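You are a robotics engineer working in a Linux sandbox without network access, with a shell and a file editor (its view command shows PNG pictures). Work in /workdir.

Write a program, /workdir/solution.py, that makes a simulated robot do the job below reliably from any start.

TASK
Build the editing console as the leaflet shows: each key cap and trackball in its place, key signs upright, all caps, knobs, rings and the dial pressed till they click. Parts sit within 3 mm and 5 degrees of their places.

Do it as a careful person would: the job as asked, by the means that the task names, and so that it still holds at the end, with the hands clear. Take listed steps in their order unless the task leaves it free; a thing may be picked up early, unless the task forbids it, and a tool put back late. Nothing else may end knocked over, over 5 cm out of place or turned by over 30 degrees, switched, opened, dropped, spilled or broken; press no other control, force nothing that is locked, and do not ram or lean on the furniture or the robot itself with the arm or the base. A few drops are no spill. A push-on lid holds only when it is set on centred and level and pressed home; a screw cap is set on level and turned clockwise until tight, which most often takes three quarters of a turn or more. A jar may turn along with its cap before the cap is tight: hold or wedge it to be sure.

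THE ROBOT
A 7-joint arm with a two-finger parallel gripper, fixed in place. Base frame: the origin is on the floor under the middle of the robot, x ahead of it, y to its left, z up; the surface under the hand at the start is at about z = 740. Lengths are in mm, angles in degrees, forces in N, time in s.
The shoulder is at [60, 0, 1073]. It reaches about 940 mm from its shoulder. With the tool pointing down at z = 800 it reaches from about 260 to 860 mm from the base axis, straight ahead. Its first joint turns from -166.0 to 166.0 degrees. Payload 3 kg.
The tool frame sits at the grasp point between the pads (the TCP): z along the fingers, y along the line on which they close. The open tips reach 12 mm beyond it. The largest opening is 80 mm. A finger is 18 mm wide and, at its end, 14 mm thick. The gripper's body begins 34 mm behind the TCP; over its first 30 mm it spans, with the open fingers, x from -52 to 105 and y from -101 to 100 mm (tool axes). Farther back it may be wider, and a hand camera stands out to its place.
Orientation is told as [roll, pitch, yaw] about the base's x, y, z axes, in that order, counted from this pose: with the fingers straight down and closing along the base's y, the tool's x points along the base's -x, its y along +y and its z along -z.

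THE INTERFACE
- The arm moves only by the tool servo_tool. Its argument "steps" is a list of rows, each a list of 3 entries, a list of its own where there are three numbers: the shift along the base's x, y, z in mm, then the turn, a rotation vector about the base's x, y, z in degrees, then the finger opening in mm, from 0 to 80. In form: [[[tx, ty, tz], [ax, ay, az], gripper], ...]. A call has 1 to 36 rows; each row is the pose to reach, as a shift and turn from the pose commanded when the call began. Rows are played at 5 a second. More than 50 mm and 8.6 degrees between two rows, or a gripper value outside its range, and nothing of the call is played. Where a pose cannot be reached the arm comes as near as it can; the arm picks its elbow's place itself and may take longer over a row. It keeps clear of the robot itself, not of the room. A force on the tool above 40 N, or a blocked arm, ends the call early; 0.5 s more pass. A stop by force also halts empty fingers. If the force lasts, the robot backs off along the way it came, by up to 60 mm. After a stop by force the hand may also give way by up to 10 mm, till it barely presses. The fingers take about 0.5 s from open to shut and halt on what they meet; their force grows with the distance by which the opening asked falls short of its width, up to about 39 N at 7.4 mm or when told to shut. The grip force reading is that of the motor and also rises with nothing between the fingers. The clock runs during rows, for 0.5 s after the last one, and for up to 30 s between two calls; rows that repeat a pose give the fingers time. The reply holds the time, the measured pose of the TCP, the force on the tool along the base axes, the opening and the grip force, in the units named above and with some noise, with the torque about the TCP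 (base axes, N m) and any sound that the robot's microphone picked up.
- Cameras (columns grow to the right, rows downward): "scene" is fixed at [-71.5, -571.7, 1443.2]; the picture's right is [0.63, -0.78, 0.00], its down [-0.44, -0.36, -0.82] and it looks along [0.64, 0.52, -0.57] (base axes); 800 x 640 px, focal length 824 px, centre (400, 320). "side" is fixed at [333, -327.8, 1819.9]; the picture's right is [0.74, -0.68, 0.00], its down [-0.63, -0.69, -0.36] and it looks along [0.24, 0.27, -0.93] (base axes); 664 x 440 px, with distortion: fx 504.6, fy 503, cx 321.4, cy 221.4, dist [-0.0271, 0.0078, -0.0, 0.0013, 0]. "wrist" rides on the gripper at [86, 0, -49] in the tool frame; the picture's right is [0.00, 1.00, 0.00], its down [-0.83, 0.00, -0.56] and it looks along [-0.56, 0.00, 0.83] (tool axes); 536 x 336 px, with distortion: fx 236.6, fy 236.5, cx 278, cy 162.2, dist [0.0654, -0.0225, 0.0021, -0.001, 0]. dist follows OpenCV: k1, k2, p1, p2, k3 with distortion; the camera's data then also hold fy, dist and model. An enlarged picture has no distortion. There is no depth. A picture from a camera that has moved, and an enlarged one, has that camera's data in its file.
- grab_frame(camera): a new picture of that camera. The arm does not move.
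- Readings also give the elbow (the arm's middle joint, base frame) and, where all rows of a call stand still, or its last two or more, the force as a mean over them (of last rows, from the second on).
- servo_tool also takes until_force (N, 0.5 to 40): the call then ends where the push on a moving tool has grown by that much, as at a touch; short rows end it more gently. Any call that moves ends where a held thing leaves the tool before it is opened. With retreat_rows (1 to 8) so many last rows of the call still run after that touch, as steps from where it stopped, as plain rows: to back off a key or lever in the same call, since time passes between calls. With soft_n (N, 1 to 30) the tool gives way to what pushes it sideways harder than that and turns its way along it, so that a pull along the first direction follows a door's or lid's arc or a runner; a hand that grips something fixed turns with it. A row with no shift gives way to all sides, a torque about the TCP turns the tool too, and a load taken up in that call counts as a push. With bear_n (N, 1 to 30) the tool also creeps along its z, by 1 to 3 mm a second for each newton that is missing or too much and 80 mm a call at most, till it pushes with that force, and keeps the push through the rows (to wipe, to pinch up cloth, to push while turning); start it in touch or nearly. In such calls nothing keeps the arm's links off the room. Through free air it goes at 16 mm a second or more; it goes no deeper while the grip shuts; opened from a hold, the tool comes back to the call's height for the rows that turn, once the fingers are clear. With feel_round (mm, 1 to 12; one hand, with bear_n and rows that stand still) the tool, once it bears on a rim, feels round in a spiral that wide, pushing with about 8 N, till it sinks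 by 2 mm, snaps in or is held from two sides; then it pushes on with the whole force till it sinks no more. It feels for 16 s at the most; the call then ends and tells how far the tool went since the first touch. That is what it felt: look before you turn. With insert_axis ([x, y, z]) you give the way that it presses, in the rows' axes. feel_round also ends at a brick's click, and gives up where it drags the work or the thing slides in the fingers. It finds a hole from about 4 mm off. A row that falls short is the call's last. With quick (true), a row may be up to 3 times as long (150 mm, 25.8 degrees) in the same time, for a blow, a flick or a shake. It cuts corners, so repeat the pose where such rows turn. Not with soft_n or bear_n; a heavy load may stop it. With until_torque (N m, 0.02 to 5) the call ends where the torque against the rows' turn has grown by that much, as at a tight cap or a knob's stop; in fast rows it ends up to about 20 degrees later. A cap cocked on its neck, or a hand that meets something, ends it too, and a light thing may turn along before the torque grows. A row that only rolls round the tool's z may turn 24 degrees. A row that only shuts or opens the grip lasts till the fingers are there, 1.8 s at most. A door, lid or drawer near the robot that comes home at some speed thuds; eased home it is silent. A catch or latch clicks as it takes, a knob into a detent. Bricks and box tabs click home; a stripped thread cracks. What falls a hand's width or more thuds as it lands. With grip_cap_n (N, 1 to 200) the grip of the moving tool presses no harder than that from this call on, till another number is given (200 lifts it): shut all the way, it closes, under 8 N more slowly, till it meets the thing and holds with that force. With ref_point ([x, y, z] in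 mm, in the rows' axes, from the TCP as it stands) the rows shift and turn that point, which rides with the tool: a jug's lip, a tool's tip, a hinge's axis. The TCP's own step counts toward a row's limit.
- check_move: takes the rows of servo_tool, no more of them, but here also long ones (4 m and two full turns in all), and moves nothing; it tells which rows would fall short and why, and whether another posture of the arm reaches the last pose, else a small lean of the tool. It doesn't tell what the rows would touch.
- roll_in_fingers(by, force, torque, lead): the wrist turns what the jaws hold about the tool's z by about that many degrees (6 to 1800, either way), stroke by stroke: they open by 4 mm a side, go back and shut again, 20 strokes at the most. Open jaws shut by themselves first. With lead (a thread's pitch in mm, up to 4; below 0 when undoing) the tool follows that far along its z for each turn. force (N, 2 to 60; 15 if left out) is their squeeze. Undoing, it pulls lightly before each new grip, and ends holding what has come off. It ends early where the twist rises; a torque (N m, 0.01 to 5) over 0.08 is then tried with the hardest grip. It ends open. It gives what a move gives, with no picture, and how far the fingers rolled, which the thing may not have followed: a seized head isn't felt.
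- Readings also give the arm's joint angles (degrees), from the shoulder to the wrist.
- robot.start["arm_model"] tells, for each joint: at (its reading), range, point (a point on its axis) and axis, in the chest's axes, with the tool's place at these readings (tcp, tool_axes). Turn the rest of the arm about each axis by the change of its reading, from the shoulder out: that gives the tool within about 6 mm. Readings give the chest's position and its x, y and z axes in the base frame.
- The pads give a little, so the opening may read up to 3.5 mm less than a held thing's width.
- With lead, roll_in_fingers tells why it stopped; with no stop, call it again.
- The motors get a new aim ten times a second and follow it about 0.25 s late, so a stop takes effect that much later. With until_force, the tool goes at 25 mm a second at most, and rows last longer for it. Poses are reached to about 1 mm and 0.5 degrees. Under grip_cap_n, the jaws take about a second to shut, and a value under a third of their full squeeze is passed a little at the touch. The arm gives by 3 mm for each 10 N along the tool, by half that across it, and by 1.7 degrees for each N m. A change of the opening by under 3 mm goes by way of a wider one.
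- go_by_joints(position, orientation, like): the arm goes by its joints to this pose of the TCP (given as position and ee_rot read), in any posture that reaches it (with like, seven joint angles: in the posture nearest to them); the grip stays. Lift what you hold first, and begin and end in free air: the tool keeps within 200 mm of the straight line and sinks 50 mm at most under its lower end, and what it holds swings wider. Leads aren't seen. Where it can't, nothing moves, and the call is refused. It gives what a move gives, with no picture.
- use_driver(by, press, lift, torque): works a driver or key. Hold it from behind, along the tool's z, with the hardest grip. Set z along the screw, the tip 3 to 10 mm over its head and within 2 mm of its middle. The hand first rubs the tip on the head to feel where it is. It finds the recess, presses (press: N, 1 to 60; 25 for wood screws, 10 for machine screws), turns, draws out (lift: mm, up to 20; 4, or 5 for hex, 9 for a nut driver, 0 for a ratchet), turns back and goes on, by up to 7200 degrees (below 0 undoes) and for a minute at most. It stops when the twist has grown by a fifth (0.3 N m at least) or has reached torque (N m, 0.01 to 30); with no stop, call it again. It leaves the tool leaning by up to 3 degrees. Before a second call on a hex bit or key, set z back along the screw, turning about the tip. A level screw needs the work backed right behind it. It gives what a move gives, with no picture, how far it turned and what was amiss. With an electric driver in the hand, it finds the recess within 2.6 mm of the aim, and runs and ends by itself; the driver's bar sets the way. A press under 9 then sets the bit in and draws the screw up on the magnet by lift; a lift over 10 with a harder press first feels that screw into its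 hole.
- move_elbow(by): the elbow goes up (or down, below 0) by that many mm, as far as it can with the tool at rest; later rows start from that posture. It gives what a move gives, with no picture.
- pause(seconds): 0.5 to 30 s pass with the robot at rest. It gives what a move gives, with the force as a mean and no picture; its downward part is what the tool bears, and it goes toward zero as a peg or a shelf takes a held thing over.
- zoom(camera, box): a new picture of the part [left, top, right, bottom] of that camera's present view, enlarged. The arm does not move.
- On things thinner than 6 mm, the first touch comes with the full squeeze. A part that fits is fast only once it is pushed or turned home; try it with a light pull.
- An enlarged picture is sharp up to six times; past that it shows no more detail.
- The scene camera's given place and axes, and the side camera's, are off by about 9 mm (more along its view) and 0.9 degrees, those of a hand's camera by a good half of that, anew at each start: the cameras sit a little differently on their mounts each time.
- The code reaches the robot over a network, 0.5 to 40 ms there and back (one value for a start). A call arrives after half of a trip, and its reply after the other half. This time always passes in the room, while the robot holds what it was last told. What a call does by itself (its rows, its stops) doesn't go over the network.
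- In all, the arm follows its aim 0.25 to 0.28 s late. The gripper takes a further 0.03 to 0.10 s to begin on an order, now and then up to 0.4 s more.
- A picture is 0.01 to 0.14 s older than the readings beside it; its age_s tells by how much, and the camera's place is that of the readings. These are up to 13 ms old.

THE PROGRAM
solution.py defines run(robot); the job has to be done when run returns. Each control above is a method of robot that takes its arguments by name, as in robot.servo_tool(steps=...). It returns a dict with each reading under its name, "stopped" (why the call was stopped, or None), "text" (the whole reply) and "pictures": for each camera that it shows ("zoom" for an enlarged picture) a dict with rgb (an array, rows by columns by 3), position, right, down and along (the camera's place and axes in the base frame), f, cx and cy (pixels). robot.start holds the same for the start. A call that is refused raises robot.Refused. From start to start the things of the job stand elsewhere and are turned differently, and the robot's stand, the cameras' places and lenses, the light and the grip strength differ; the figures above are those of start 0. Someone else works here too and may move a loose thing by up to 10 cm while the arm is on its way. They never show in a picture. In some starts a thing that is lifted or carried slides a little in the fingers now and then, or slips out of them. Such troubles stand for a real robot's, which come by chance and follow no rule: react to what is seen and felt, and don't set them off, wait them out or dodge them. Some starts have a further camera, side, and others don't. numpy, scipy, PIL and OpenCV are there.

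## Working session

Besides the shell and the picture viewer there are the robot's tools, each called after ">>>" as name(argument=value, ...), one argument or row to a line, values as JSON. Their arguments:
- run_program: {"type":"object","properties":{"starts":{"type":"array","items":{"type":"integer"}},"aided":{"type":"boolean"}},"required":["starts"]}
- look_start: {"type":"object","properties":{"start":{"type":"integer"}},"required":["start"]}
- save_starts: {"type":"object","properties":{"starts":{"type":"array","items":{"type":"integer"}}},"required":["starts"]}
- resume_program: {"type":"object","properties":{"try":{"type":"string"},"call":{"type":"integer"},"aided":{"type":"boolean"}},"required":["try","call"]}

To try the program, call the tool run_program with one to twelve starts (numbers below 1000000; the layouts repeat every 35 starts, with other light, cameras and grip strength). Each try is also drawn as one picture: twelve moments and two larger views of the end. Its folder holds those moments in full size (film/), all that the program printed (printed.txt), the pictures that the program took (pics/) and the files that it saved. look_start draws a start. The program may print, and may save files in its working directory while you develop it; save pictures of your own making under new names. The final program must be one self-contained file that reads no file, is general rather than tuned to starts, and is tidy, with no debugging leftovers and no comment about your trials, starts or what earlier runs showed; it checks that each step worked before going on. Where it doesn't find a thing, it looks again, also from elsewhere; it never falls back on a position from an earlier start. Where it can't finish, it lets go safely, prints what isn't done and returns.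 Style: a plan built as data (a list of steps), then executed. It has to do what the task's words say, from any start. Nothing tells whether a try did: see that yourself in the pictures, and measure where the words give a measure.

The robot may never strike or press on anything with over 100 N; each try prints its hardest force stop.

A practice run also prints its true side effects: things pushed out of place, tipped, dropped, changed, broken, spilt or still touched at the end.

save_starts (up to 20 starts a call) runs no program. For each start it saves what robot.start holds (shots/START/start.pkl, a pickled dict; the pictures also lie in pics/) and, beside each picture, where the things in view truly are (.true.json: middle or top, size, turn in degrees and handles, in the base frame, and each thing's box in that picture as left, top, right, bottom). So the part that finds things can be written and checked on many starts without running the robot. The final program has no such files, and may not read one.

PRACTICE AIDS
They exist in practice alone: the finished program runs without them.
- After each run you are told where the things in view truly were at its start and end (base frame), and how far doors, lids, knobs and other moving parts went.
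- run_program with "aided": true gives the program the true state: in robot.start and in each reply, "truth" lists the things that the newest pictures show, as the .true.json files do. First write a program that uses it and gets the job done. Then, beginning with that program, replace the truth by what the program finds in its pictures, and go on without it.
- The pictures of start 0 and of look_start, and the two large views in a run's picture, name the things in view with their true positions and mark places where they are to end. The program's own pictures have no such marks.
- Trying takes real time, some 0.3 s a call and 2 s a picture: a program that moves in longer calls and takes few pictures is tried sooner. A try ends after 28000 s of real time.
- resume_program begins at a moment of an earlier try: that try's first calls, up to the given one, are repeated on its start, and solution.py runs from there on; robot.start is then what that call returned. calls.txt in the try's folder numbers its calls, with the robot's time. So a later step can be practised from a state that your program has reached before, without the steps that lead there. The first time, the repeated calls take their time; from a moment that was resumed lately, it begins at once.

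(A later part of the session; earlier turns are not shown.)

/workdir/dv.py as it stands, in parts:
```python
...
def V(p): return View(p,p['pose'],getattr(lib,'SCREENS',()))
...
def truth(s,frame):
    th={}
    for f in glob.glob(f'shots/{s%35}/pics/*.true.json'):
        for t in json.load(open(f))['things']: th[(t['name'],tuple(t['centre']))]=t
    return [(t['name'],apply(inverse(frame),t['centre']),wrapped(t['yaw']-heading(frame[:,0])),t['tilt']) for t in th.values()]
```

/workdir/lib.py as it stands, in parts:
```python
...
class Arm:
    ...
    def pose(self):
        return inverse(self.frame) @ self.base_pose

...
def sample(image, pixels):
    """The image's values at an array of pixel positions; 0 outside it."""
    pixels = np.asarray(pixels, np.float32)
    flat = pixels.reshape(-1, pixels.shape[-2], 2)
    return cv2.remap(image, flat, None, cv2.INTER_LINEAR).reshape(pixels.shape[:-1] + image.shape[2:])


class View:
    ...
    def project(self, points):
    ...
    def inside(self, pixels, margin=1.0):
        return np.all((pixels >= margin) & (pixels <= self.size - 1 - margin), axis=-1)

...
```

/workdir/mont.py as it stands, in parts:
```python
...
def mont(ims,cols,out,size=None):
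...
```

```bash
cd /workdir && cat src/c_view.py && cat src/d_console.py
```

```text
# ---------------------------------------------------------------- pictures

def camera_pose(picture):
    u, _, vt = np.linalg.svd(np.array([picture["right"], picture["down"], picture["along"]], float).T)
    return pose_of(picture["position"], u @ vt)


def sample(image, pixels):
    """The image's values at an array of pixel positions; 0 outside it."""
    pixels = np.asarray(pixels, np.float32)
    flat = pixels.reshape(-1, pixels.shape[-2], 2)
    return cv2.remap(image, flat, None, cv2.INTER_LINEAR).reshape(pixels.shape[:-1] + image.shape[2:])


class View:
    """A picture with the pose of its camera."""

    def __init__(self, picture, pose, screens=()):
        self.rgb = np.asarray(picture["rgb"], np.float32)
        self.pose, self.eye = pose, pose[:3, 3]
        self.focal = np.array([picture["f"], picture.get("fy", picture["f"])])
        self.centre = np.array([picture["cx"], picture["cy"]]) - 0.5
        self.dist = picture.get("dist")
        self.size = np.array(self.rgb.shape[1::-1])
        self.screens = screens

    def project(self, points):
        local = (np.asarray(points, float) - self.eye) @ self.pose[:3, :3]
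        flat = local[..., :2] / np.maximum(local[..., 2:], 1e-3)
        if self.dist is not None:
            k1, k2, p1, p2 = self.dist[:4]
            x, y = np.moveaxis(np.clip(flat, -3.0, 3.0), -1, 0)
            r2 = np.minimum(x * x + y * y, 2.5)
            gain = 1 + k1 * r2 + k2 * r2 * r2
            flat = np.stack([x * gain + 2 * p1 * x * y + p2 * (r2 + 2 * x * x),
                             y * gain + 2 * p2 * x * y + p1 * (r2 + 2 * y * y)], axis=-1)
        return flat * self.focal + self.centre

    def inside(self, pixels, margin=1.0):
        return np.all((pixels >= margin) & (pixels <= self.size - 1 - margin), axis=-1)

    def shows(self, points, margin=1.0):
        return self.inside(self.project(points), margin)

    def colours(self, points):
        return sample(self.rgb, self.project(points))

    def scale(self, point):
        """Pixels per mm at this point."""
        return self.focal[0] / max((point - self.eye) @ self.pose[:3, 2], 1.0)

    def hides(self, points):
        """Which of the points lie behind one of the screens, boxes given by their pose and half size."""
        hidden = np.zeros(points.shape[:-1], bool)
        for pose, half in self.screens:
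            eye = apply(inverse(pose), self.eye)
            rays = (points - self.eye) @ pose[:3, :3] + 1e-9
            low, high = (-half - eye) / rays, (half - eye) / rays
            enter, leave = np.minimum(low, high).max(axis=-1), np.maximum(low, high).min(axis=-1)
            hidden |= (enter < leave) & (enter > 0.0) & (enter < 1.0)
        return hidden

    @cached_property
    def edge_tensor(self):
        """The products xx, xy and yy of the picture's gradients, summed over brightness and colour."""
        red, green, blue = cv2.split(cv2.GaussianBlur(self.rgb, (0, 0), 0.8))
        level = cv2.GaussianBlur(self.rgb.mean(axis=-1), (0, 0), 4.0) + 25.0
        tensor = 0.0
        for channel in ((red + green + blue) / 3, 0.8 * (red - green), 0.8 * ((red + green) / 2 - blue)):
            x, y = (cv2.Scharr(channel, cv2.CV_32F, *order) / (32 * level) for order in ((1, 0), (0, 1)))
            tensor = tensor + np.dstack([x * x, x * y, y * y])
        return tensor

    @cached_property
    def edge_floor(self):
        """The squared gradient below which there is only grain or shading."""
        return 3.0 * np.percentile(self.edge_tensor[::3, ::3, ::2].sum(axis=-1), 35) + 0.006 ** 2


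class HandCamera:
    """Takes pictures with the wrist camera and corrects the camera poses that come with them."""

    def __init__(self, arm):
        self.arm = arm
        self.whole = arm.robot.start["pictures"].get("wrist") or self.picture()
        self.given_mount = inverse(arm.base_pose) @ camera_pose(self.whole)
        self.base_shift, self.base_turn = np.zeros(3), np.eye(3)
        self.correction = np.eye(4)

    @property
    def mount(self):
        """The camera's pose in the tool frame."""
        return self.given_mount @ self.correction

    def picture(self, points=None):
        """The whole picture, or an enlarged one that covers the points."""
        if points is None:
            return self.arm.robot.grab_frame(camera="wrist")["pictures"]["wrist"]
        view = View(self.whole, self.arm.pose @ self.mount)
        pixels = np.clip(view.project(np.reshape(points, (-1, 3))), 0, view.size)
        half = np.maximum(np.ptp(pixels, axis=0) / 2, view.size / 12)
        middle = np.clip((pixels.min(axis=0) + pixels.max(axis=0)) / 2, half, view.size - half)
        box = [int(round(edge)) for edge in (*(middle - half), *(middle + half))]
        return self.arm.robot.zoom(camera="wrist", box=box)["pictures"]["zoom"]

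    def given_pose(self, picture):
        """The picture's camera pose, brought into line with the arm's readings."""
        pose = camera_pose(picture)
        return inverse(self.arm.frame) @ pose_of(pose[:3, 3] + self.base_shift, self.base_turn @ pose[:3, :3])

    def view(self, points=None):
        picture = self.picture(points)
        return View(picture, self.given_pose(picture) @ self.correction)

    def tool_pose(self, eye, rotation):
        """The tool pose of this orientation that has the camera at the eye."""
        return pose_of(eye - rotation @ self.mount[:3, 3], rotation)

    def facing(self, point, distance, rotation, slant):
        """The tool pose from which the camera sees the point that many degrees off the tool's axis."""
        return self.tool_pose(point - distance * rotation @ turn((0.0, -slant, 0.0)) @ UP, rotation)

    def match_readings(self, pictures, base_poses):
        """Finds the steady offsets between the camera poses in the pictures and the tool poses read with them."""
        def misfit(x):
            mount = self.given_mount @ pose_of(x[:3], turn(x[3:6]))
            pairs = [(camera_pose(picture), tool @ mount) for picture, tool in zip(pictures, base_poses)]
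            return np.ravel([(given[:3, 3] + x[6:9] - read[:3, 3],
                              3.0 * turn_vector(turn(x[9:]) @ given[:3, :3] @ read[:3, :3].T))
                             for given, read in pairs])

        x = least_squares(misfit, np.zeros(12)).x
        self.given_mount = self.given_mount @ pose_of(x[:3], turn(x[3:6]))
        self.base_shift, self.base_turn = x[6:9], turn(x[9:])


# ---------------------------------------------------------------- finding the console

CALIBRATION_VIEWS = (  # the camera's place, the tool's yaw and its lean
    ((40, 63, 270), 0, (0, 25, 0)), ((-40, 210, 220), 0, (0, 0, 0)), ((-30, 150, 200), -65, (-20, 0, 0)),
    ((-110, 63, 175), 0, (0, -22, 0)), ((-50, 63, 170), 0, (0, 8, 0)), ((-70, -110, 220), 0, (0, 0, 0)),
    ((-30, -90, 170), 0, (28, 0, 0)), ((0, -100, 200), 75, (0, 0, 0)), ((110, 20, 215), 150, (0, 0, 0)))


def match_board(view, shoulder):
    """Looks for the dark console on its wooden board. Returns the likeness and the bench frame."""
    cell = 6.0
    steps = np.arange(-1350.0, 1350.0, cell)
    plane = grid(shoulder[0] + steps, shoulder[1] + steps, (BOARD_TOP + PANEL_TOP) / 2)
    seen = view.shows(plane).astype(np.float32)[..., None]
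    log = np.log(view.colours(plane) + 10.0)
    looks = np.stack([log.mean(axis=-1), 1.5 * (log[..., 0] - log[..., 2])], axis=-1) * seen
    around = cv2.blur(looks, (61, 61)) / (cv2.blur(seen, (61, 61))[..., None] + 1e-3)
    looks = np.clip(looks - around, -0.6, 0.6) * seen
    square = grid(*[np.arange(-72, 73) * cell] * 2, 0.0)
    outward = plane[..., :2] - shoulder[:2]
    best = (-1.0, np.eye(4))
    for yaw in range(0, 360, 4):
        local = square @ turn_z(yaw)
        console = within(CONSOLE, local)
        wood = within(BOARD, local) & ~console
        table = within(BOARD, local, 30.0) & ~within(BOARD, local)
        console, wood, table = (area.astype(np.float32) / area.sum() for area in (console, wood, table))
        likeness = (cv2.filter2D(looks[..., 0], -1, wood - console)
                    + cv2.filter2D(looks[..., 1], -1, 2 * wood - console - table)) / 3
        likeness[(unit(outward) @ turn_z(yaw)[:2, 0] < 0.3) | (length(outward) > 850.0)] = -1.0
        at = np.unravel_index(likeness.argmax(), likeness.shape)
        if likeness[at] > best[0]:
            best = (likeness[at], pose_of((*plane[at][:2], 0.0), turn_z(yaw)))
    return best


def match_bars(view, reach, yaws=(0.0,)):
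    """Looks for the ten colour bars near their expected place. Returns their contrast and their offset, a pose."""
    cell = 0.5
    count = int(2 * reach / cell) + 1
    corner = COLOUR_BARS.min(axis=0)[:2] - reach - 15.0
    axes = [np.arange(low, high + reach + 15.0, cell) for low, high in zip(corner, COLOUR_BARS.max(axis=0))]
    best = (-np.inf, np.eye(4))
    for yaw in yaws:
        plane = grid(*axes, PANEL_TOP) @ turn_z(yaw).T
        strip = cv2.blur(np.log(view.colours(plane).max(axis=-1) + 10.0), (34, 5))
        contrast = strip - np.maximum(np.roll(strip, 8, axis=0), np.roll(strip, -8, axis=0))
        contrast = np.minimum(contrast, 2 * strip - np.roll(strip, 18, axis=1) - np.roll(strip, -18, axis=1))
        contrast *= cv2.erode(view.shows(plane).astype(np.uint8), np.ones((21, 41), np.uint8))
        starts = np.rint((COLOUR_BARS[:, :2] - reach - corner) / cell).astype(int)
        total = np.mean([np.sqrt(np.maximum(contrast[i:i + count, j:j + count], 0.0)) for i, j in starts], axis=0)
        at = np.unravel_index(total.argmax(), total.shape)
        if total[at] > best[0]:
            best = (total[at], pose_of(rotation=turn_z(yaw)) @ pose_of((*(np.array(at) * cell - reach), 0.0)))
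    return best


def bar_pixel(view, frame, middle):
    """Where the picture shows the middle of a colour bar, or None."""
    for across, half, half_along, reach in ((1, 9.1, 0.6, 6.5), (0, 2.0, 7.0, 1.8), (1, 9.1, 0.8, 1.4)):
        steps = np.arange(-reach, reach, 0.05)
        edges = []
        for side in (-half, half):
            patch = grid(side + steps, np.linspace(-half_along, half_along, 15), 0.0)
            points = apply(frame, middle + (patch[..., [1, 0, 2]] if across else patch))
            if not view.shows(points).all():
                return None
            profile = gaussian_filter1d(view.colours(points).mean(axis=1), 4.0, axis=0, order=1, mode="nearest")
            slope = length(profile)
            weight = np.maximum(slope - 0.6 * slope.max(), 0.0)
            if slope.max() < 0.4 or weight[0] > 0 or weight[-1] > 0:
                return None
            edges.append(side + weight @ steps / weight.sum())
        if abs(edges[1] - edges[0] - 2 * half) > 0.4 + 0.15 * half:
            return None
        middle = middle + np.mean(edges) * np.eye(3)[across]
    return view.project(apply(frame, middle))


def adjust(camera, sightings):
    """The camera correction and the console's offset that best explain the sighted bars, and the error in pixels."""
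    spread = np.array([10.0, 10.0, 15.0, 1.0, 1.0, 1.0, 30.0, 30.0, 5.0, 3.0])
    given = [camera.given_pose(picture) for picture, _, _ in sightings]

    def poses(x):
        return pose_of(x[:3], turn(x[3:6])), pose_of(x[6:9], turn_z(x[9]))

    def misfit(x):
        correction, offset = poses(x)
        errors = [0.3 * x / spread]
        for pose, (picture, bars, pixels) in zip(given, sightings):
            local = apply(inverse(pose @ correction) @ offset, bars)
            centre = np.array([picture["cx"], picture["cy"]]) - 0.5
            errors.append(np.ravel(local[:, :2] / local[:, 2:] * picture["f"] + centre - pixels))
        return np.concatenate(errors)

    fit = least_squares(misfit, least_squares(misfit, np.zeros(10)).x, loss="cauchy", f_scale=0.3)
    DEBUG("calibration", fit.x.round(2), np.median(np.abs(fit.fun)).round(3), [len(s[1]) for s in sightings])
    return *poses(fit.x), np.median(np.abs(fit.fun))


def calibrate(arm, camera):
    """Finds the exact bench frame and the camera's seat on its mount from several views of the colour bars."""
    sightings, readings, offset = [], [], np.eye(4)
    cover = np.concatenate([COLOUR_BARS + (x, y, 0.0) for x in (-14.0, 14.0) for y in (-22.0, 22.0)])
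    for eye, yaw, lean in CALIBRATION_VIEWS:
        pose = camera.tool_pose(np.array(eye, float), tool_rotation(yaw, lean))
        if arm.spare_reach(pose) < 0:
            continue
        arm.move(pose)
        picture = camera.picture(apply(offset, cover))
        view = View(picture, inverse(offset) @ camera.given_pose(picture) @ camera.correction)
        slip = match_bars(view, 16.0)[1]
        pixels = [(bar, bar_pixel(view, slip, bar)) for bar in COLOUR_BARS]
        pixels = [(bar, pixel) for bar, pixel in pixels if pixel is not None]
        if len(pixels) >= 4:
            sightings.append((picture, *map(np.array, zip(*pixels))))
            readings.append(arm.base_pose)
            camera.correction, offset, _ = adjust(camera, sightings)
    if len(sightings) >= 6:
        camera.match_readings([picture for picture, _, _ in sightings], readings)
        camera.correction, offset, error = adjust(camera, sightings)
        DEBUG("kept", pickle.dump((sightings, readings, arm.frame, [camera.given_pose(s[0]) for s in sightings]), open("calib.pkl", "wb")))
        if error < 0.5:
            arm.frame = arm.frame @ offset
            return True
    camera.correction = np.eye(4)
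    return False


def console_guesses(arm, camera):
    """Yields likely bench frames: from the first pictures, then from new ones taken from other places."""
    home = arm.base_pose
    pictures = list(arm.robot.start["pictures"].values())
    table = pose_of((0.0, 0.0, TABLE_HEIGHT))
    for swing in (None, 0.0, 30.0, -30.0, 60.0, -60.0):
        if swing is not None:
            arm.frame = table
            bearing = heading(home[:3, 3]) + swing
            arm.move(pose_of(turn_z(bearing) @ (480.0, 0.0, 380.0), tool_rotation(bearing)))
            pictures = [camera.picture(), arm.robot.grab_frame(camera="scene")["pictures"]["scene"]]
        matches = [match_board(View(picture, inverse(table) @ camera_pose(picture)), arm.base_shoulder)
                   for picture in pictures]
        for likeness, frame in sorted(matches, key=lambda match: -match[0]):
            DEBUG("board", likeness, frame[:2, 3], heading(frame[:, 0]))
            if likeness > 0.28:
                yield table @ frame


def find_console(arm, camera):
    """Makes the bench frame the arm's working frame."""
    for frame in console_guesses(arm, camera):
        arm.frame = frame
        arm.move(camera.facing(COLOUR_BARS.mean(axis=0), 340.0, tool_rotation(0.0), 22.0))
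        contrast, offset = match_bars(camera.view(grid((-60.0, 130.0), (-90.0, 215.0), PANEL_TOP)),
                                      60.0, np.arange(-8.0, 8.1, 1.0))
        DEBUG("bars", contrast, offset[:2, 3], heading(offset[:, 0]))
        if contrast > 0.5:
            arm.frame = frame @ offset
            if calibrate(arm, camera):
                return
    raise Trouble("the console was not found")
```

```bash
cd /workdir && cat src/e_shapes.py && cat src/f_fit.py && cat dv.py mont.py && cat t_survey.py && cat t_meas.py
```

```text
# ---------------------------------------------------------------- shapes

def circle(angles):
    return np.stack([np.cos(angles), np.sin(angles), np.zeros_like(angles)], axis=-1)


def box_distance(excess):
    return length(np.maximum(excess, 0.0)) + np.minimum(excess.max(axis=-1), 0.0)


class Block:
    """A box with rounded edges."""

    INNER_EDGE = 0.35

    def __init__(self, size, rounding):
        self.half, self.rounding = np.array(size, float) / 2, rounding
        self.height, self.radius = size[2], length(self.half[:2]) - 0.4 * rounding
        axes = np.eye(3)
        self.edges = np.array([(axes[k], a * axes[k - 1], b * axes[k - 2])
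                               for k in range(3) for a in (-1, 1) for b in (-1, 1)]).transpose(1, 0, 2)
        points = np.array(list(itertools.product(np.linspace(-1, 1, 5), repeat=3)))
        self.skin = points[np.abs(points).max(axis=1) == 1] * self.half

    def distance(self, points):
        return box_distance(np.abs(points) - self.half + self.rounding) - self.rounding

    def outline(self, eye, density):
        """Points on the edges seen from the eye, the edges' directions there, and how distinct each should be."""
        along, first, second = self.edges
        core = self.half - self.rounding
        middles = (first + second) * core
        sight = (eye - middles) * (1 - along)
        faces = sum((sight * normal).sum(axis=1) > self.rounding for normal in (first, second))
        grazing = unit(np.cross(along, sight))
        grazing *= np.sign((grazing * (first + second)).sum(axis=1, keepdims=True))
        middles = middles + self.rounding * np.where(faces[:, None] == 1, grazing, unit(first + second))
        count = 4 * density
        points = middles[:, None] + np.linspace(-0.88, 0.88, count)[:, None] * (along * core)[:, None]
        weights = np.where(faces == 1, 1.0, self.INNER_EDGE)
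        seen = faces > 0
        return points[seen].reshape(-1, 3), np.repeat(along[seen], count, axis=0), np.repeat(weights[seen], count)


class Drum:
    """A cylinder; with a bore, a ring. A shiny one mirrors the ground, so that its foot hardly shows."""

    def __init__(self, diameter, height, bore=0.0, bevel=0.0, shiny=False):
        self.radius, self.height, self.bore, self.bevel = diameter / 2, height, bore / 2, bevel
        self.near_rim, self.foot = (1.0, 0.25) if shiny else (0.25, 0.7)
        spokes = circle(np.linspace(0, 2 * np.pi, 24, endpoint=False))
        rims = [(self.radius, z) for z in (-0.5, -0.25, 0.0, 0.25, 0.5)]
        rims += [(max(self.bore, self.radius / 2), z) for z in (-0.5, 0.5)]
        self.skin = np.concatenate([r * spokes + z * height * UP for r, z in rims])

    def distance(self, points):
        radial = length(points[..., :2])
        outside = np.maximum(radial - self.radius, self.bore - radial) if self.bore else radial - self.radius
        return box_distance(np.stack([outside, np.abs(points[..., 2]) - self.height / 2], axis=-1))

    def outline(self, eye, density):
        end = np.copysign(self.height / 2, eye[2]) * UP
        end_seen = abs(eye[2]) > self.height / 2
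        bearing = np.arctan2(eye[1], eye[0])
        spokes = circle(bearing + (np.arange(24 * density) + 0.5) * np.pi / (12 * density))
        around = np.cross(UP, spokes)
        near = spokes @ eye > self.radius
        inner = near | ((spokes + UP) @ (eye - end) < self.radius)
        bevel = self.bevel * (end[2] > 0) * np.where(inner[:, None], spokes, UP)
        pieces = [(end + self.radius * spokes - bevel, around, np.where(near & end_seen, self.near_rim, 1.0)),
                  (self.radius * spokes[near] - end, around[near], np.full(near.sum(), self.foot))]
        if self.bore and end_seen:
            pieces.append((end + self.bore * spokes, around, np.ones(len(spokes))))
        if length(eye[:2]) > self.radius + 0.2 * abs(eye[2]):
            heights = np.linspace(-0.7, 0.7, 3 * density)[:, None] * end
            for spoke in circle(bearing + np.array([-1, 1]) * np.arccos(self.radius / length(eye[:2]))):
                pieces.append((self.radius * spoke + heights, np.tile(UP, (len(heights), 1)), np.ones(len(heights))))
        return tuple(map(np.concatenate, zip(*pieces)))


class Ball:
    def __init__(self, diameter):
        self.radius, self.height = diameter / 2, diameter
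        self.skin = self.radius * unit(Block((2, 2, 2), 0.0).skin)

    def distance(self, points):
        return length(points) - self.radius

    def outline(self, eye, density):
        axis = unit(eye)
        spokes = circle(np.arange(32 * density) * np.pi / (16 * density)) @ turn(lean_of(axis)).T
        ratio = self.radius / length(eye)
        points = self.radius * (ratio * axis + np.sqrt(max(1 - ratio ** 2, 0.0)) * spokes)
        return points, np.cross(axis, spokes), np.ones(len(points))


CAP = Block((20.0, 20.0, 13.0), 1.7)
KNOB = Drum(23.0, 18.0, bevel=1.0)
DIAL = Drum(35.8, 22.0, bevel=1.0, shiny=True)
BALL_RING = Drum(55.9, 15.0, bore=33.0, shiny=True)
SHUTTLE_RING = Drum(57.5, 14.0, bore=38.4)
BALL = Ball(34.0)


# ---------------------------------------------------------------- fitting shapes to pictures

def seen_outline(shape, pose, view, density):
    """The outline's points that the view shows, with their pixels, their normals in the picture and their weights."""
    points, directions, weights = shape.outline(apply(inverse(pose), view.eye), density)
    placed = apply(pose, points)
    pixels = view.project(placed)
    along = unit(view.project(placed + 0.1 * directions @ pose[:3, :3].T) - pixels)
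    seen = view.inside(pixels, 2.0) & ~view.hides(placed)
    return points[seen], pixels[seen], along[seen, ::-1] * (1.0, -1.0), weights[seen]


def nearest_edges(view, pixels, normals, reach):
    """How far along each normal the clearest edge of that direction lies, and how clear it is (0 to 1)."""
    steps = np.linspace(-reach, reach, 2 * int(np.clip(2 * reach, 4, 24)) + 1)
    xx, xy, yy = np.moveaxis(sample(view.edge_tensor, pixels[:, None] + steps[:, None] * normals[:, None]), -1, 0)
    nx, ny = normals[:, :1], normals[:, 1:]
    across = xx * nx * nx + 2 * xy * nx * ny + yy * ny * ny
    along = np.maximum(xx + yy - across, 0.0)
    strength = np.sqrt(np.maximum(across, 0.0))
    clarity = across / (across + 5 * along + view.edge_floor)
    peaks = np.zeros_like(strength, bool)
    peaks[:, 1:-1] = (strength[:, 1:-1] >= strength[:, :-2]) & (strength[:, 1:-1] > strength[:, 2:])
    best = np.clip((peaks * clarity * np.sqrt(strength) * np.exp(-(steps / reach) ** 2)).argmax(axis=1),
                   1, len(steps) - 2)
    rows = np.arange(len(pixels))
    before, at, after = (strength[rows, best + k] for k in (-1, 0, 1))
    fraction = np.clip(0.5 * (after - before) / np.maximum(2 * at - before - after, 1e-9), -0.5, 0.5)
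    return steps[best] + fraction * (steps[1] - steps[0]), (clarity * peaks)[rows, best]


def refine(shape, pose, views, reaches=(3.0, 2.0, 1.5, 1.0, 0.7, 0.5), freedom=(1, 1, 1, 1, 1, 1)):
    """Moves the shape until its outline lies on the edges in the views. Freedom: three shifts, three turns."""
    free = np.flatnonzero(freedom)
    for reach in reaches:
        matrix, vector = 0.02 * np.eye(len(free)), np.zeros(len(free))
        for view in views:
            points, pixels, normals, weights = seen_outline(shape, pose, view, 3)
            if len(points) == 0:
                continue
            scale = view.scale(pose[:3, 3])
            offsets, clarity = nearest_edges(view, pixels, normals, max(reach * scale, 1.5))
            arms = points @ pose[:3, :3].T
            moved = view.project((arms + pose[:3, 3])[:, None] + 0.01 * np.eye(3)) - pixels[:, None]
            by_shift = np.einsum("nkp,np->nk", moved, normals) / (0.01 * scale)
            slopes = np.c_[by_shift, np.cross(arms, by_shift) / shape.radius][:, free]
            errors = offsets / scale
            weights = weights * clarity * min(scale, 6.0) / (1 + (errors / (0.5 * reach)) ** 2)
            matrix += slopes.T @ (slopes * weights[:, None])
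            vector += slopes.T @ (errors * weights)
        step = np.zeros(6)
        step[free] = np.linalg.solve(matrix + 0.002 * np.trace(matrix) * np.eye(len(free)), vector)
        pose = pose_of(pose[:3, 3] + step[:3], turn(np.degrees(step[3:] / shape.radius)) @ pose[:3, :3])
    return pose


def support(shape, pose, view):
    """The share of the outline that lies on edges in the view."""
    points, pixels, normals, weights = seen_outline(shape, pose, view, 3)
    if len(points) < 20:
        return 0.0
    tolerance = 0.7 + 0.35 * view.scale(pose[:3, 3])
    offsets, clarity = nearest_edges(view, pixels, normals, 1.6 * tolerance)
    return float(np.average(clarity * np.exp(-0.5 * (offsets / tolerance) ** 2), weights=weights))


from lib import *
import lib,glob,json
from mont import mont
def V(p): return View(p,p['pose'],getattr(lib,'SCREENS',()))
def draw(view,items,zoom=1,crop=None):
    im=cv2.resize(view.rgb.astype(np.uint8)[...,::-1],None,fx=zoom,fy=zoom,interpolation=cv2.INTER_CUBIC)
    for it in items:
        sh,pose=it[:2]
        for u,v in seen_outline(sh,pose,view,2)[1]: cv2.circle(im,(int(round((u+.5)*zoom-.5)),int(round((v+.5)*zoom-.5))),1,(0,255,0),-1)
        if len(it)>2:
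            u,v=(view.project(pose[:3,3])*zoom).clip(-999,9999).astype(int); cv2.putText(im,it[2],(u+12,v-12),0,.45,(0,255,255),1)
    if crop is not None:
        P,h=crop; u,v=view.project(P)*zoom; h=int(h*view.scale(P)*zoom); im=cv2.resize(cv2.getRectSubPix(im,(2*h,2*h),(float(u),float(v))),(250,250),interpolation=cv2.INTER_AREA)
    return im
def truth(s,frame):
    th={}
    for f in glob.glob(f'shots/{s%35}/pics/*.true.json'):
        for t in json.load(open(f))['things']: th[(t['name'],tuple(t['centre']))]=t
    return [(t['name'],apply(inverse(frame),t['centre']),wrapped(t['yaw']-heading(frame[:,0])),t['tilt']) for t in th.values()]
import cv2,sys,numpy as np
def mont(ims,cols,out,size=None):
    ims=[cv2.imread(i) if isinstance(i,str) else i for i in ims]
    if size: ims=[cv2.resize(i,size,interpolation=cv2.INTER_AREA if size[0]<i.shape[1] else cv2.INTER_CUBIC) for i in ims]
    h=max(i.shape[0] for i in ims);w=max(i.shape[1] for i in ims)
    rows=(len(ims)+cols-1)//cols
    M=np.zeros((rows*h,cols*w,3),np.uint8)
    for k,i in enumerate(ims):
        if i.ndim==2: i=cv2.cvtColor(i,cv2.COLOR_GRAY2BGR)
        M[k//cols*h:k//cols*h+i.shape[0],k%cols*w:k%cols*w+i.shape[1]]=i
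    cv2.imwrite(out,M)
def pack(v): return dict(rgb=v.rgb.astype(np.uint8),f=v.focal[0],fy=v.focal[1],cx=v.centre[0]+.5,cy=v.centre[1]+.5,dist=v.dist,pose=v.pose)
def run(robot):
    robot=Tap(robot)
    try:
        arm=Arm(robot); cam=HandCamera(arm); find_console(arm,cam)
        tiles={}
        ys=[-450,-150,150,450]
        for x in (-175,0,175):
            for y in ys:
                eye=np.array([x*.8-100,y*.9,390.])
                while arm.spare_reach(p:=cam.tool_pose(eye,tool_rotation(0,(0,24-np.degrees(np.arctan2(x-eye[0],380)),0))))<10: eye[:2]+=10*unit(arm.shoulder[:2]-eye[:2])
                arm.move(p)
                for ty in (-280,0,280):
                    if abs(ty-y)<200: tiles.setdefault((x,ty),[]).append(pack(cam.view(grid((x-115,x+115),(ty-170,ty+170),15.))))
            ys=ys[::-1]
        pickle.dump(dict(tiles=tiles,frame=arm.frame,mount=cam.mount),open('survey.pkl','wb'))
    finally:
        robot.done(); print([l for l in LOG if 'calib' in l][-1:],sum('bars' in l for l in LOG))
def pack(v): return dict(rgb=v.rgb.astype(np.uint8),f=v.focal[0],fy=v.focal[1],cx=v.centre[0]+.5,cy=v.centre[1]+.5,dist=v.dist,pose=v.pose)
def run(robot):
    robot=Tap(robot); out={}
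    try:
        arm=Arm(robot); cam=HandCamera(arm); find_console(arm,cam)
        out['frame']=arm.frame; out['mount']=cam.mount
        T={t['name']:apply(inverse(arm.frame),t['centre']) for t in robot.start['truth']}
        for n,P in (('knob',[453,282,749]),('dial',[735,-375,753]),('bring',[772,32,757])): T[n]=apply(inverse(arm.frame),P)
        cube=np.array(list(itertools.product((-1,1),repeat=3)))
        for n,P in T.items():
            if 'trackball' in n and 'white' not in n: continue
            views=[(0,(0,8,0),14)] if 'cap' in n and n.split()[0] not in('red','white','pink') else [(0,(0,8,0),14),(-50,(0,0,0),42),(50,(0,0,0),42)]
            if 'purple' in n: views=[(-90,(0,0,0),38)]
            for yaw,lean,sl in views:
                p=cam.facing(P,190 if 'purple' not in n else 300,tool_rotation(yaw,lean),sl)
                if arm.spare_reach(p)<0: p=cam.facing(P,190,tool_rotation(0,(0,-8,0)),25)
                arm.move(p); out.setdefault(n,[P]).append(pack(cam.view(P+cube*(14 if 'cap' in n or n=='knob' else 28))))
        for eye,yaw,lean in [((-50,-150,300),0,(0,-20,0)),((-50,100,300),0,(0,-20,0)),((-50,350,300),0,(0,-20,0)),((50,150,330),60,(0,0,0)),((-150,250,220),70,(20,0,0)),((60,250,220),90,(20,0,0)),((50,480,380),-40,(0,0,0)),((100,330,360),0,(0,0,0)),((100,150,360),0,(0,0,0)),((-50,520,380),0,(0,10,0))]:
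            p=cam.tool_pose(np.array(eye,float),tool_rotation(yaw,lean)); DEBUG(eye,arm.spare_reach(p))
            arm.move(p); out.setdefault('env',[]).append(pack(cam.view()))
    finally:
        pickle.dump(out,open('meas.pkl','wb')); robot.done()
```

View /workdir/start0/pics/000_scene.png

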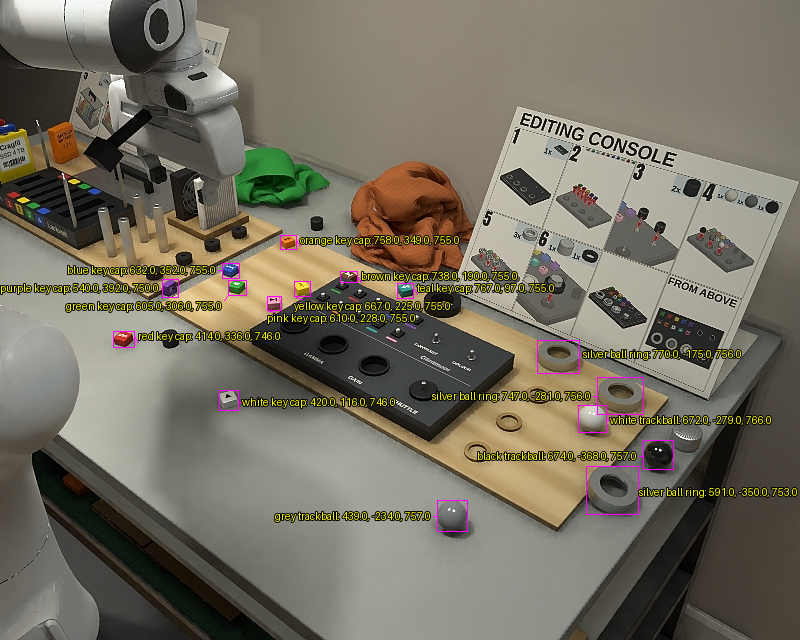

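```bash
cd /workdir && cat > /tmp/e.py <<'E'
from dv import *
d=pickle.load(open('runs/009_start0/meas.pkl','rb'))
ims=[p['rgb'][...,::-1] for p in d['env']]
mont(ims[:9],3,'v/env.png')
print([ (k,p['pose'][:3,3].round()) for k,p in enumerate(d['env'])])
print(d['frame'])
for t in truth(0,d['frame']): print(t)
E
PYTHONPATH=. python3 /tmp/e.py
```

```text
Traceback (most recent call last):
  File "/tmp/e.py", line 1, in <module>
    from dv import *
  File "/workdir/dv.py", line 1, in <module>
    from lib import *
  File "/workdir/lib.py", line 11, in <module>
    import cv2
ModuleNotFoundError: No module named 'cv2'
```

View /workdir/v/env.png

```text
The path /workdir/v/env.png does not exist. Please provide a valid path.
```

```bash
cd /workdir && python3 - <<'E'
from dv import *
d=pickle.load(open('runs/009_start0/meas.pkl','rb'))
ims=[p['rgb'][...,::-1] for p in d['env']]
mont(ims[:9],3,'v/env.png')
print([ (k,p['pose'][:3,3].round()) for k,p in enumerate(d['env'])])
print(d['frame'])
for t in truth(0,d['frame']): print(t)
E
```

```text
[(0, array([ -51., -152.,  299.])), (1, array([-49., 100., 301.])), (2, array([-48., 352., 297.])), (3, array([ 49., 149., 332.])), (4, array([-149.,  250.,  222.])), (5, array([ 60., 250., 220.])), (6, array([ 26., 439., 361.])), (7, array([ 31., 428., 360.])), (8, array([101., 151., 361.])), (9, array([-11., 414., 373.]))]
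[[  1.     0.     0.   615.23]
 [ -0.     1.     0.    20.08]
 [  0.     0.     1.   740.56]
 [  0.     0.     0.     1.  ]]
('black trackball', array([  59.01, -388.04,   16.44]), np.float64(80.03597783747705), 0)
('grey trackball', array([-176.07, -254.19,   16.44]), np.float64(13.035977837477049), 0)
('white trackball', array([  56.95, -299.05,   25.44]), np.float64(-28.96402216252295), 0)
('green key cap', array([-10.41, 285.91,  14.44]), np.float64(106.03597783747705), 0)
('red key cap', array([-201.43,  315.79,    5.44]), np.float64(108.03597783747705), 0)
('yellow key cap', array([ 51.64, 204.95,  14.44]), np.float64(65.03597783747705), 0)
('blue key cap', array([ 16.56, 331.93,  14.44]), np.float64(99.03597783747705), 0)
('purple key cap', array([-75.47, 371.87,   9.44]), np.float64(-172.96402216252295), 90)
('brown key cap', array([122.66, 170.  ,  14.44]), np.float64(82.03597783747705), 0)
('orange key cap', array([142.56, 329.01,  14.44]), np.float64(165.03597783747705), 0)
('white key cap', array([-195.29,   95.8 ,    5.44]), np.float64(67.03597783747705), 0)
('teal key cap', array([151.72,  77.01,  14.44]), np.float64(152.03597783747705), 0)
('pink key cap', array([ -5.36, 207.92,  14.44]), np.float64(-43.96402216252295), 0)
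('silver ball ring', array([ -24.  , -370.1 ,   12.44]), np.float64(96.03597783747705), 11)
('silver ball ring', array([ 131.96, -301.  ,   15.44]), np.float64(139.03597783747705), 0)
('silver ball ring', array([ 154.89, -194.98,   15.44]), np.float64(-20.96402216252295), 0)
```

View /workdir/v/env.png

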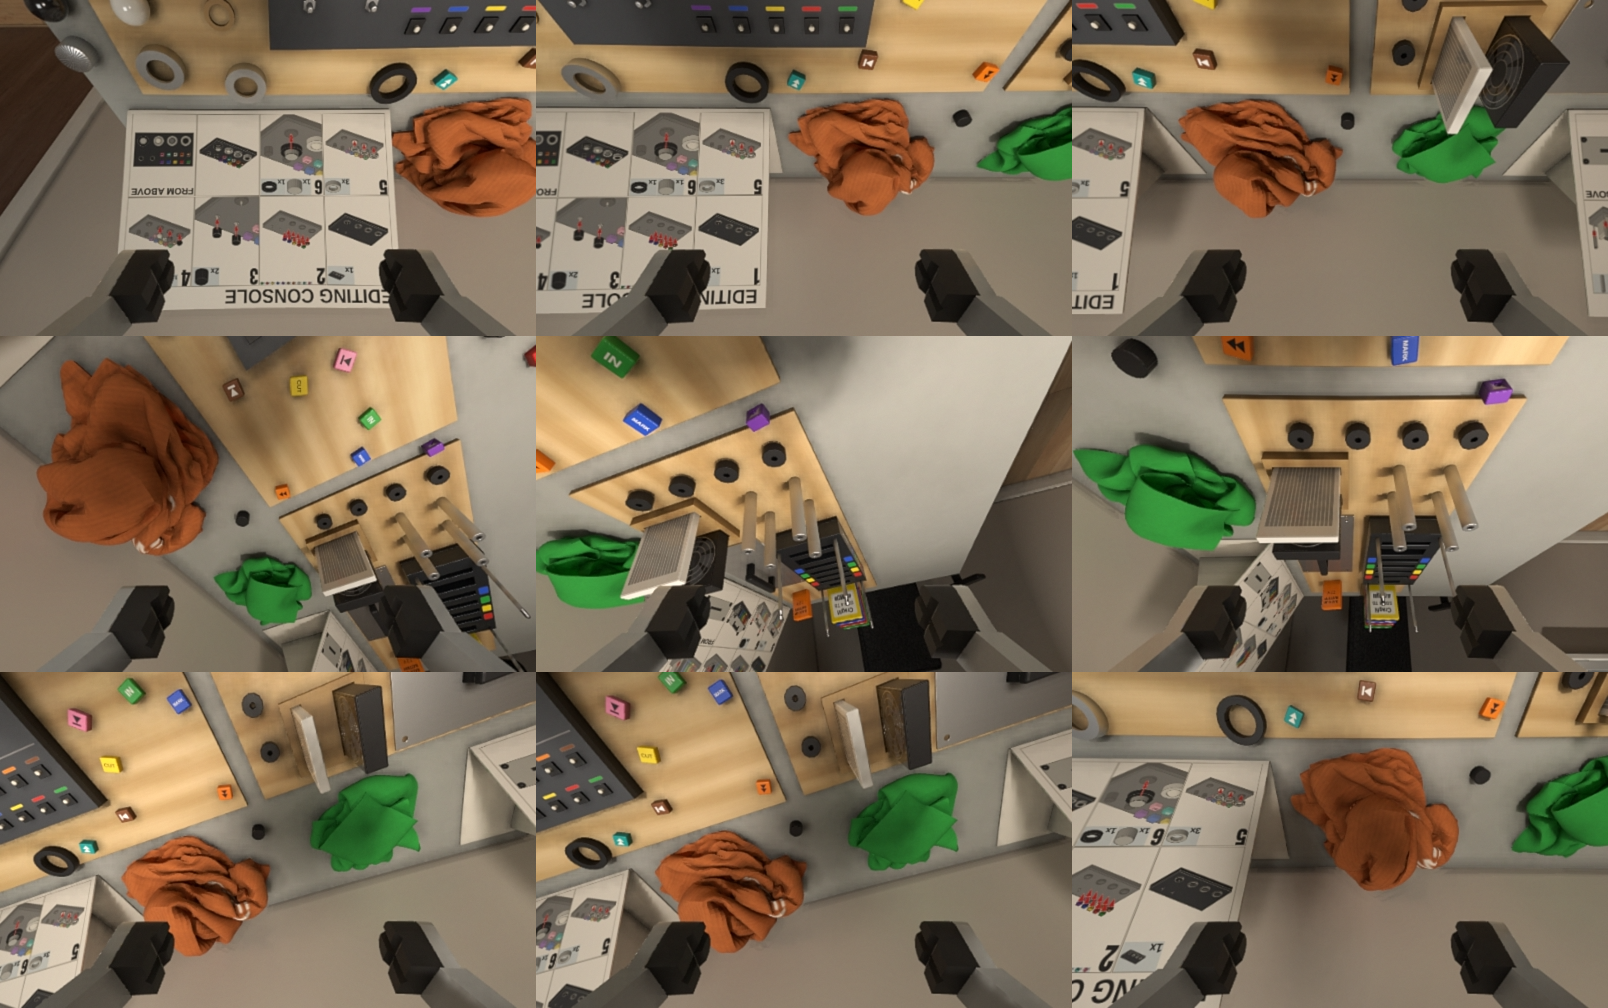

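```bash
cd /workdir && python3 - <<'E'
from dv import *
d=pickle.load(open('runs/009_start0/meas.pkl','rb'))
vs=[V(p) for p in d['env']]
def tri(name,obs,fix=None):
    def f(P):
        e=[vs[k].project(P)-np.array(uv) for k,uv in obs]
        if fix: e.append([100*(P[fix[0]]-fix[1])])
        return np.concatenate(e)
    r=least_squares(f,vs[obs[0][0]].eye+200*vs[obs[0][0]].pose[:3,2]); print(name,r.x.round(1),np.abs(r.fun).max().round(1)); return r.x
tri('leaf BL',[(0,(391,110)),(1,(234,109)),(8,(197,90))])
tri('leaf BR',[(0,(127,111))],(2,0))
tri('leaf TL',[(1,(229,307)),(0,(403,307))])
tri('leaf TL',[(1,(229,307))],(1,27))
tri('filt1',[(5,(185,206)),(4,(85,260)),(2,(382,132))])
tri('filt2',[(5,(267,206)),(4,(149,252)),(2,(419,70))])
for a,b in zip([(327,190),(399,190),(325,212),(383,212)],[(212,213),(265,194),(234,235),(280,219)]): tri('post',[(5,a),(4,b)])
tri('nb',[(5,(153,61)),(4,(35,156))]);tri('nb',[(5,(453,61)),(4,(258,73))])
for a,b in zip([(228,102),(285,102),(343,102),(402,102)],[(103,168),(145,153),(191,137),(238,121)]): tri('nut',[(5,a),(4,b)])
tri('wall',[(1,(440,180))],(2,0)); tri('wall',[(8,(420,198))],(2,0))
tri('fan',[(2,(497,61)),(6,(368,11))])
tri('holder',[(2,(366,6)),(5,(276,123))])
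tri('rod',[(3,(527,278)),(5,(344,296))])
# visual hull
G=np.stack(np.meshgrid(np.arange(150,440,5.),np.arange(20,600,5.),np.arange(0,220,4.),indexing='ij'),-1)
for name in 'og':
    keep=np.ones(G.shape[:3],bool);cnt=np.zeros(G.shape[:3])
    for v in vs:
        r,g,b=np.moveaxis(cv2.GaussianBlur(v.rgb,(0,0),1),-1,0)
        m=((r>1.7*g)&(r>2.4*b)) if name=='o' else ((g>1.5*r)&(g>1.5*b))
        m=cv2.morphologyEx(m.astype(np.uint8),cv2.MORPH_CLOSE,np.ones((15,15),np.uint8))
        px=v.project(G); ins=v.inside(px)&(px[...,1]<247)
        if name=='g' and v in (vs[2],vs[4]): continue
        s=sample(m.astype(np.float32),px)>.3
        keep&=s|~ins; cnt+=ins
    keep&=cnt>=4
    H=(keep*G[...,2]).max(-1)
    ii=np.flatnonzero(keep.any((1,2)));jj=np.flatnonzero(keep.any((0,2)))
    print(name,'   ',G[0,jj[0]:jj[-1]+1:3,0,1].astype(int))
    for i in range(ii[0],ii[-1]+1,3): print(int(G[i,0,0,0]),'',H[i,jj[0]:jj[-1]+1:3].astype(int))
E
```

```text
leaf BL [212.7  31.3   8.1] 0.7
leaf BR [ 220.2 -395.4    0. ] 0.0
leaf TL [359.6  30.1 264.6] 0.5
leaf TL [ 30.8  27.  394.7] 691.3
filt1 [148.7 465.  114.8] 2.8
filt2 [ 68.6 467.6 118.4] 2.2
post [  1.4 487.   85.9] 1.0
post [-73.6 475.8  89.6] 2.8
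post [ -2.8 534.4  95.6] 2.3
post [-72.7 526.2  96.4] 0.6
nb [177.3 381.1   4.3] 0.6
nb [-110.5  381.4    4.2] 0.2
nut [109.6 414.7  23.3] 0.3
nut [ 50.1 414.7  22.7] 0.1
nut [-11.  415.5  21.7] 0.1
nut [-71.  414.4  23.5] 0.1
wall [444.2 488.8  -0. ] 0.0
wall [434.9 437.2   0. ] 0.0
fan [ 61.4 522.2 119.6] 1.2
holder [ 58.4 440.5  26. ] 1.0
rod [-56.3 596.  162.1] 21.3
o     [ 60  75  90 105 120 135 150 165 180 195 210 225 240 255 270 285 300 315 330]
150  [ 0  0  0  0  0  0  0  0  0  0  0  0  0  0  0  0  0  0 20]
165  [  0   0   0   0   0   0   0   0   0 124   0   0   0   0   0   0   0   0   0]
180  [  0   0   0   0   0   0   0  80 112 136 148   0   0   0   0   0   0   0   0]
195  [  0   0   0   0   0   0  84 100 124 132 148 120   0   0   0   0   0   0   0]
210  [  0   0   0   0  56  72  96 108 120 132 156 148  52   0   0   0   0   0   0]
225  [  0   0  24  40  60  80  92 104 120 148 148 148 140 124   0   0   0   0   0]
240  [  0   0  28  52  64  76  92 112 140 152 148 140 132 124   0   0   0   0   0]
255  [  0   0  36  48  64  76 104 128 140 140 144 132 132 120 108   0   0   0   0]
270  [ 12  24  36  48  64  80 112 128 136 140 136 128 124 116 108  92   0   0   0]
285  [  0  20  36  48  60  96 116 124 136 140 136 124 116 108 104  92  72   0   0]
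300  [  0  12  28  44  76 100 112 124 132 140 136 124 108 108  96  88  72  48   0]
315  [  0   0  16  28  64 100 112 120 132 140 136 120 108 100  88  88  76  56  12]
330  [  0   0   0  12  56 100 108 120 132 132 132 112 104  92  88  80  72  56   0]
345  [  0   0   0   0  48  92  96 116 124 128 120 108 100  76  76  72  68  56   0]
360  [  0   0   0   0  36  76  88 104 116 120 104 100  96  72  60  60  64   0   0]
375  [  0   0   0   0  24  60  76  96 108 108  92  92  84  68  40  40  40   0   0]
390  [ 0  0  0  0 16 32 56 76 96 92 84 84 68 60 36 24  0  0  0]
405  [ 0  0  0  0  0 12 32 56 76 76 76 72 56 52 28  8  0  0  0]
420  [ 0  0  0  0  0  0  8 36 52 64 64 60 44 40 16  0  0  0  0]
435  [ 0  0  0  0  0  0  0  8 32 52 52 48 36 28  0  0  0  0  0]
g     [430 445 460 475 490 505 520 535 550 565 580 595]
175  [  0 132 112   0  80   0   0   0   0   0   0   0]
190  [  0 128 124 108  96  72  64   0   0   0   0   0]
205  [  0 128 124 116 112  88  80  56  48  32   0   0]
220  [108 124 120 116 108 104  96  72  48  40  32  16]
235  [ 88 108 116 112 108 104  96  92  72  56  32  24]
250  [ 72  88 112 108 104 100  96  88  84  76  52  36]
265  [ 56  72 104 104 100  96  92  88  84  76  68  32]
280  [36 52 88 96 96 92 92 88 80 76 64 36]
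295  [ 0 32 72 80 88 88 84 80 76 72 68 40]
310  [ 0  0 64 60 72 80 80 76 60 64 64 36]
325  [ 0  0 52 56 52 60 60 68 52 48 52 44]
340  [ 0  0 40 44 48 44 44 40 40 28 36 36]
355  [ 0  0 28 32 36 36 32 32 24 16 16 28]
370  [ 0  0 16 20 20 28 20 24 16  8  0  0]
385  [0 0 0 0 0 8 8 8 8 4 0 0]
```

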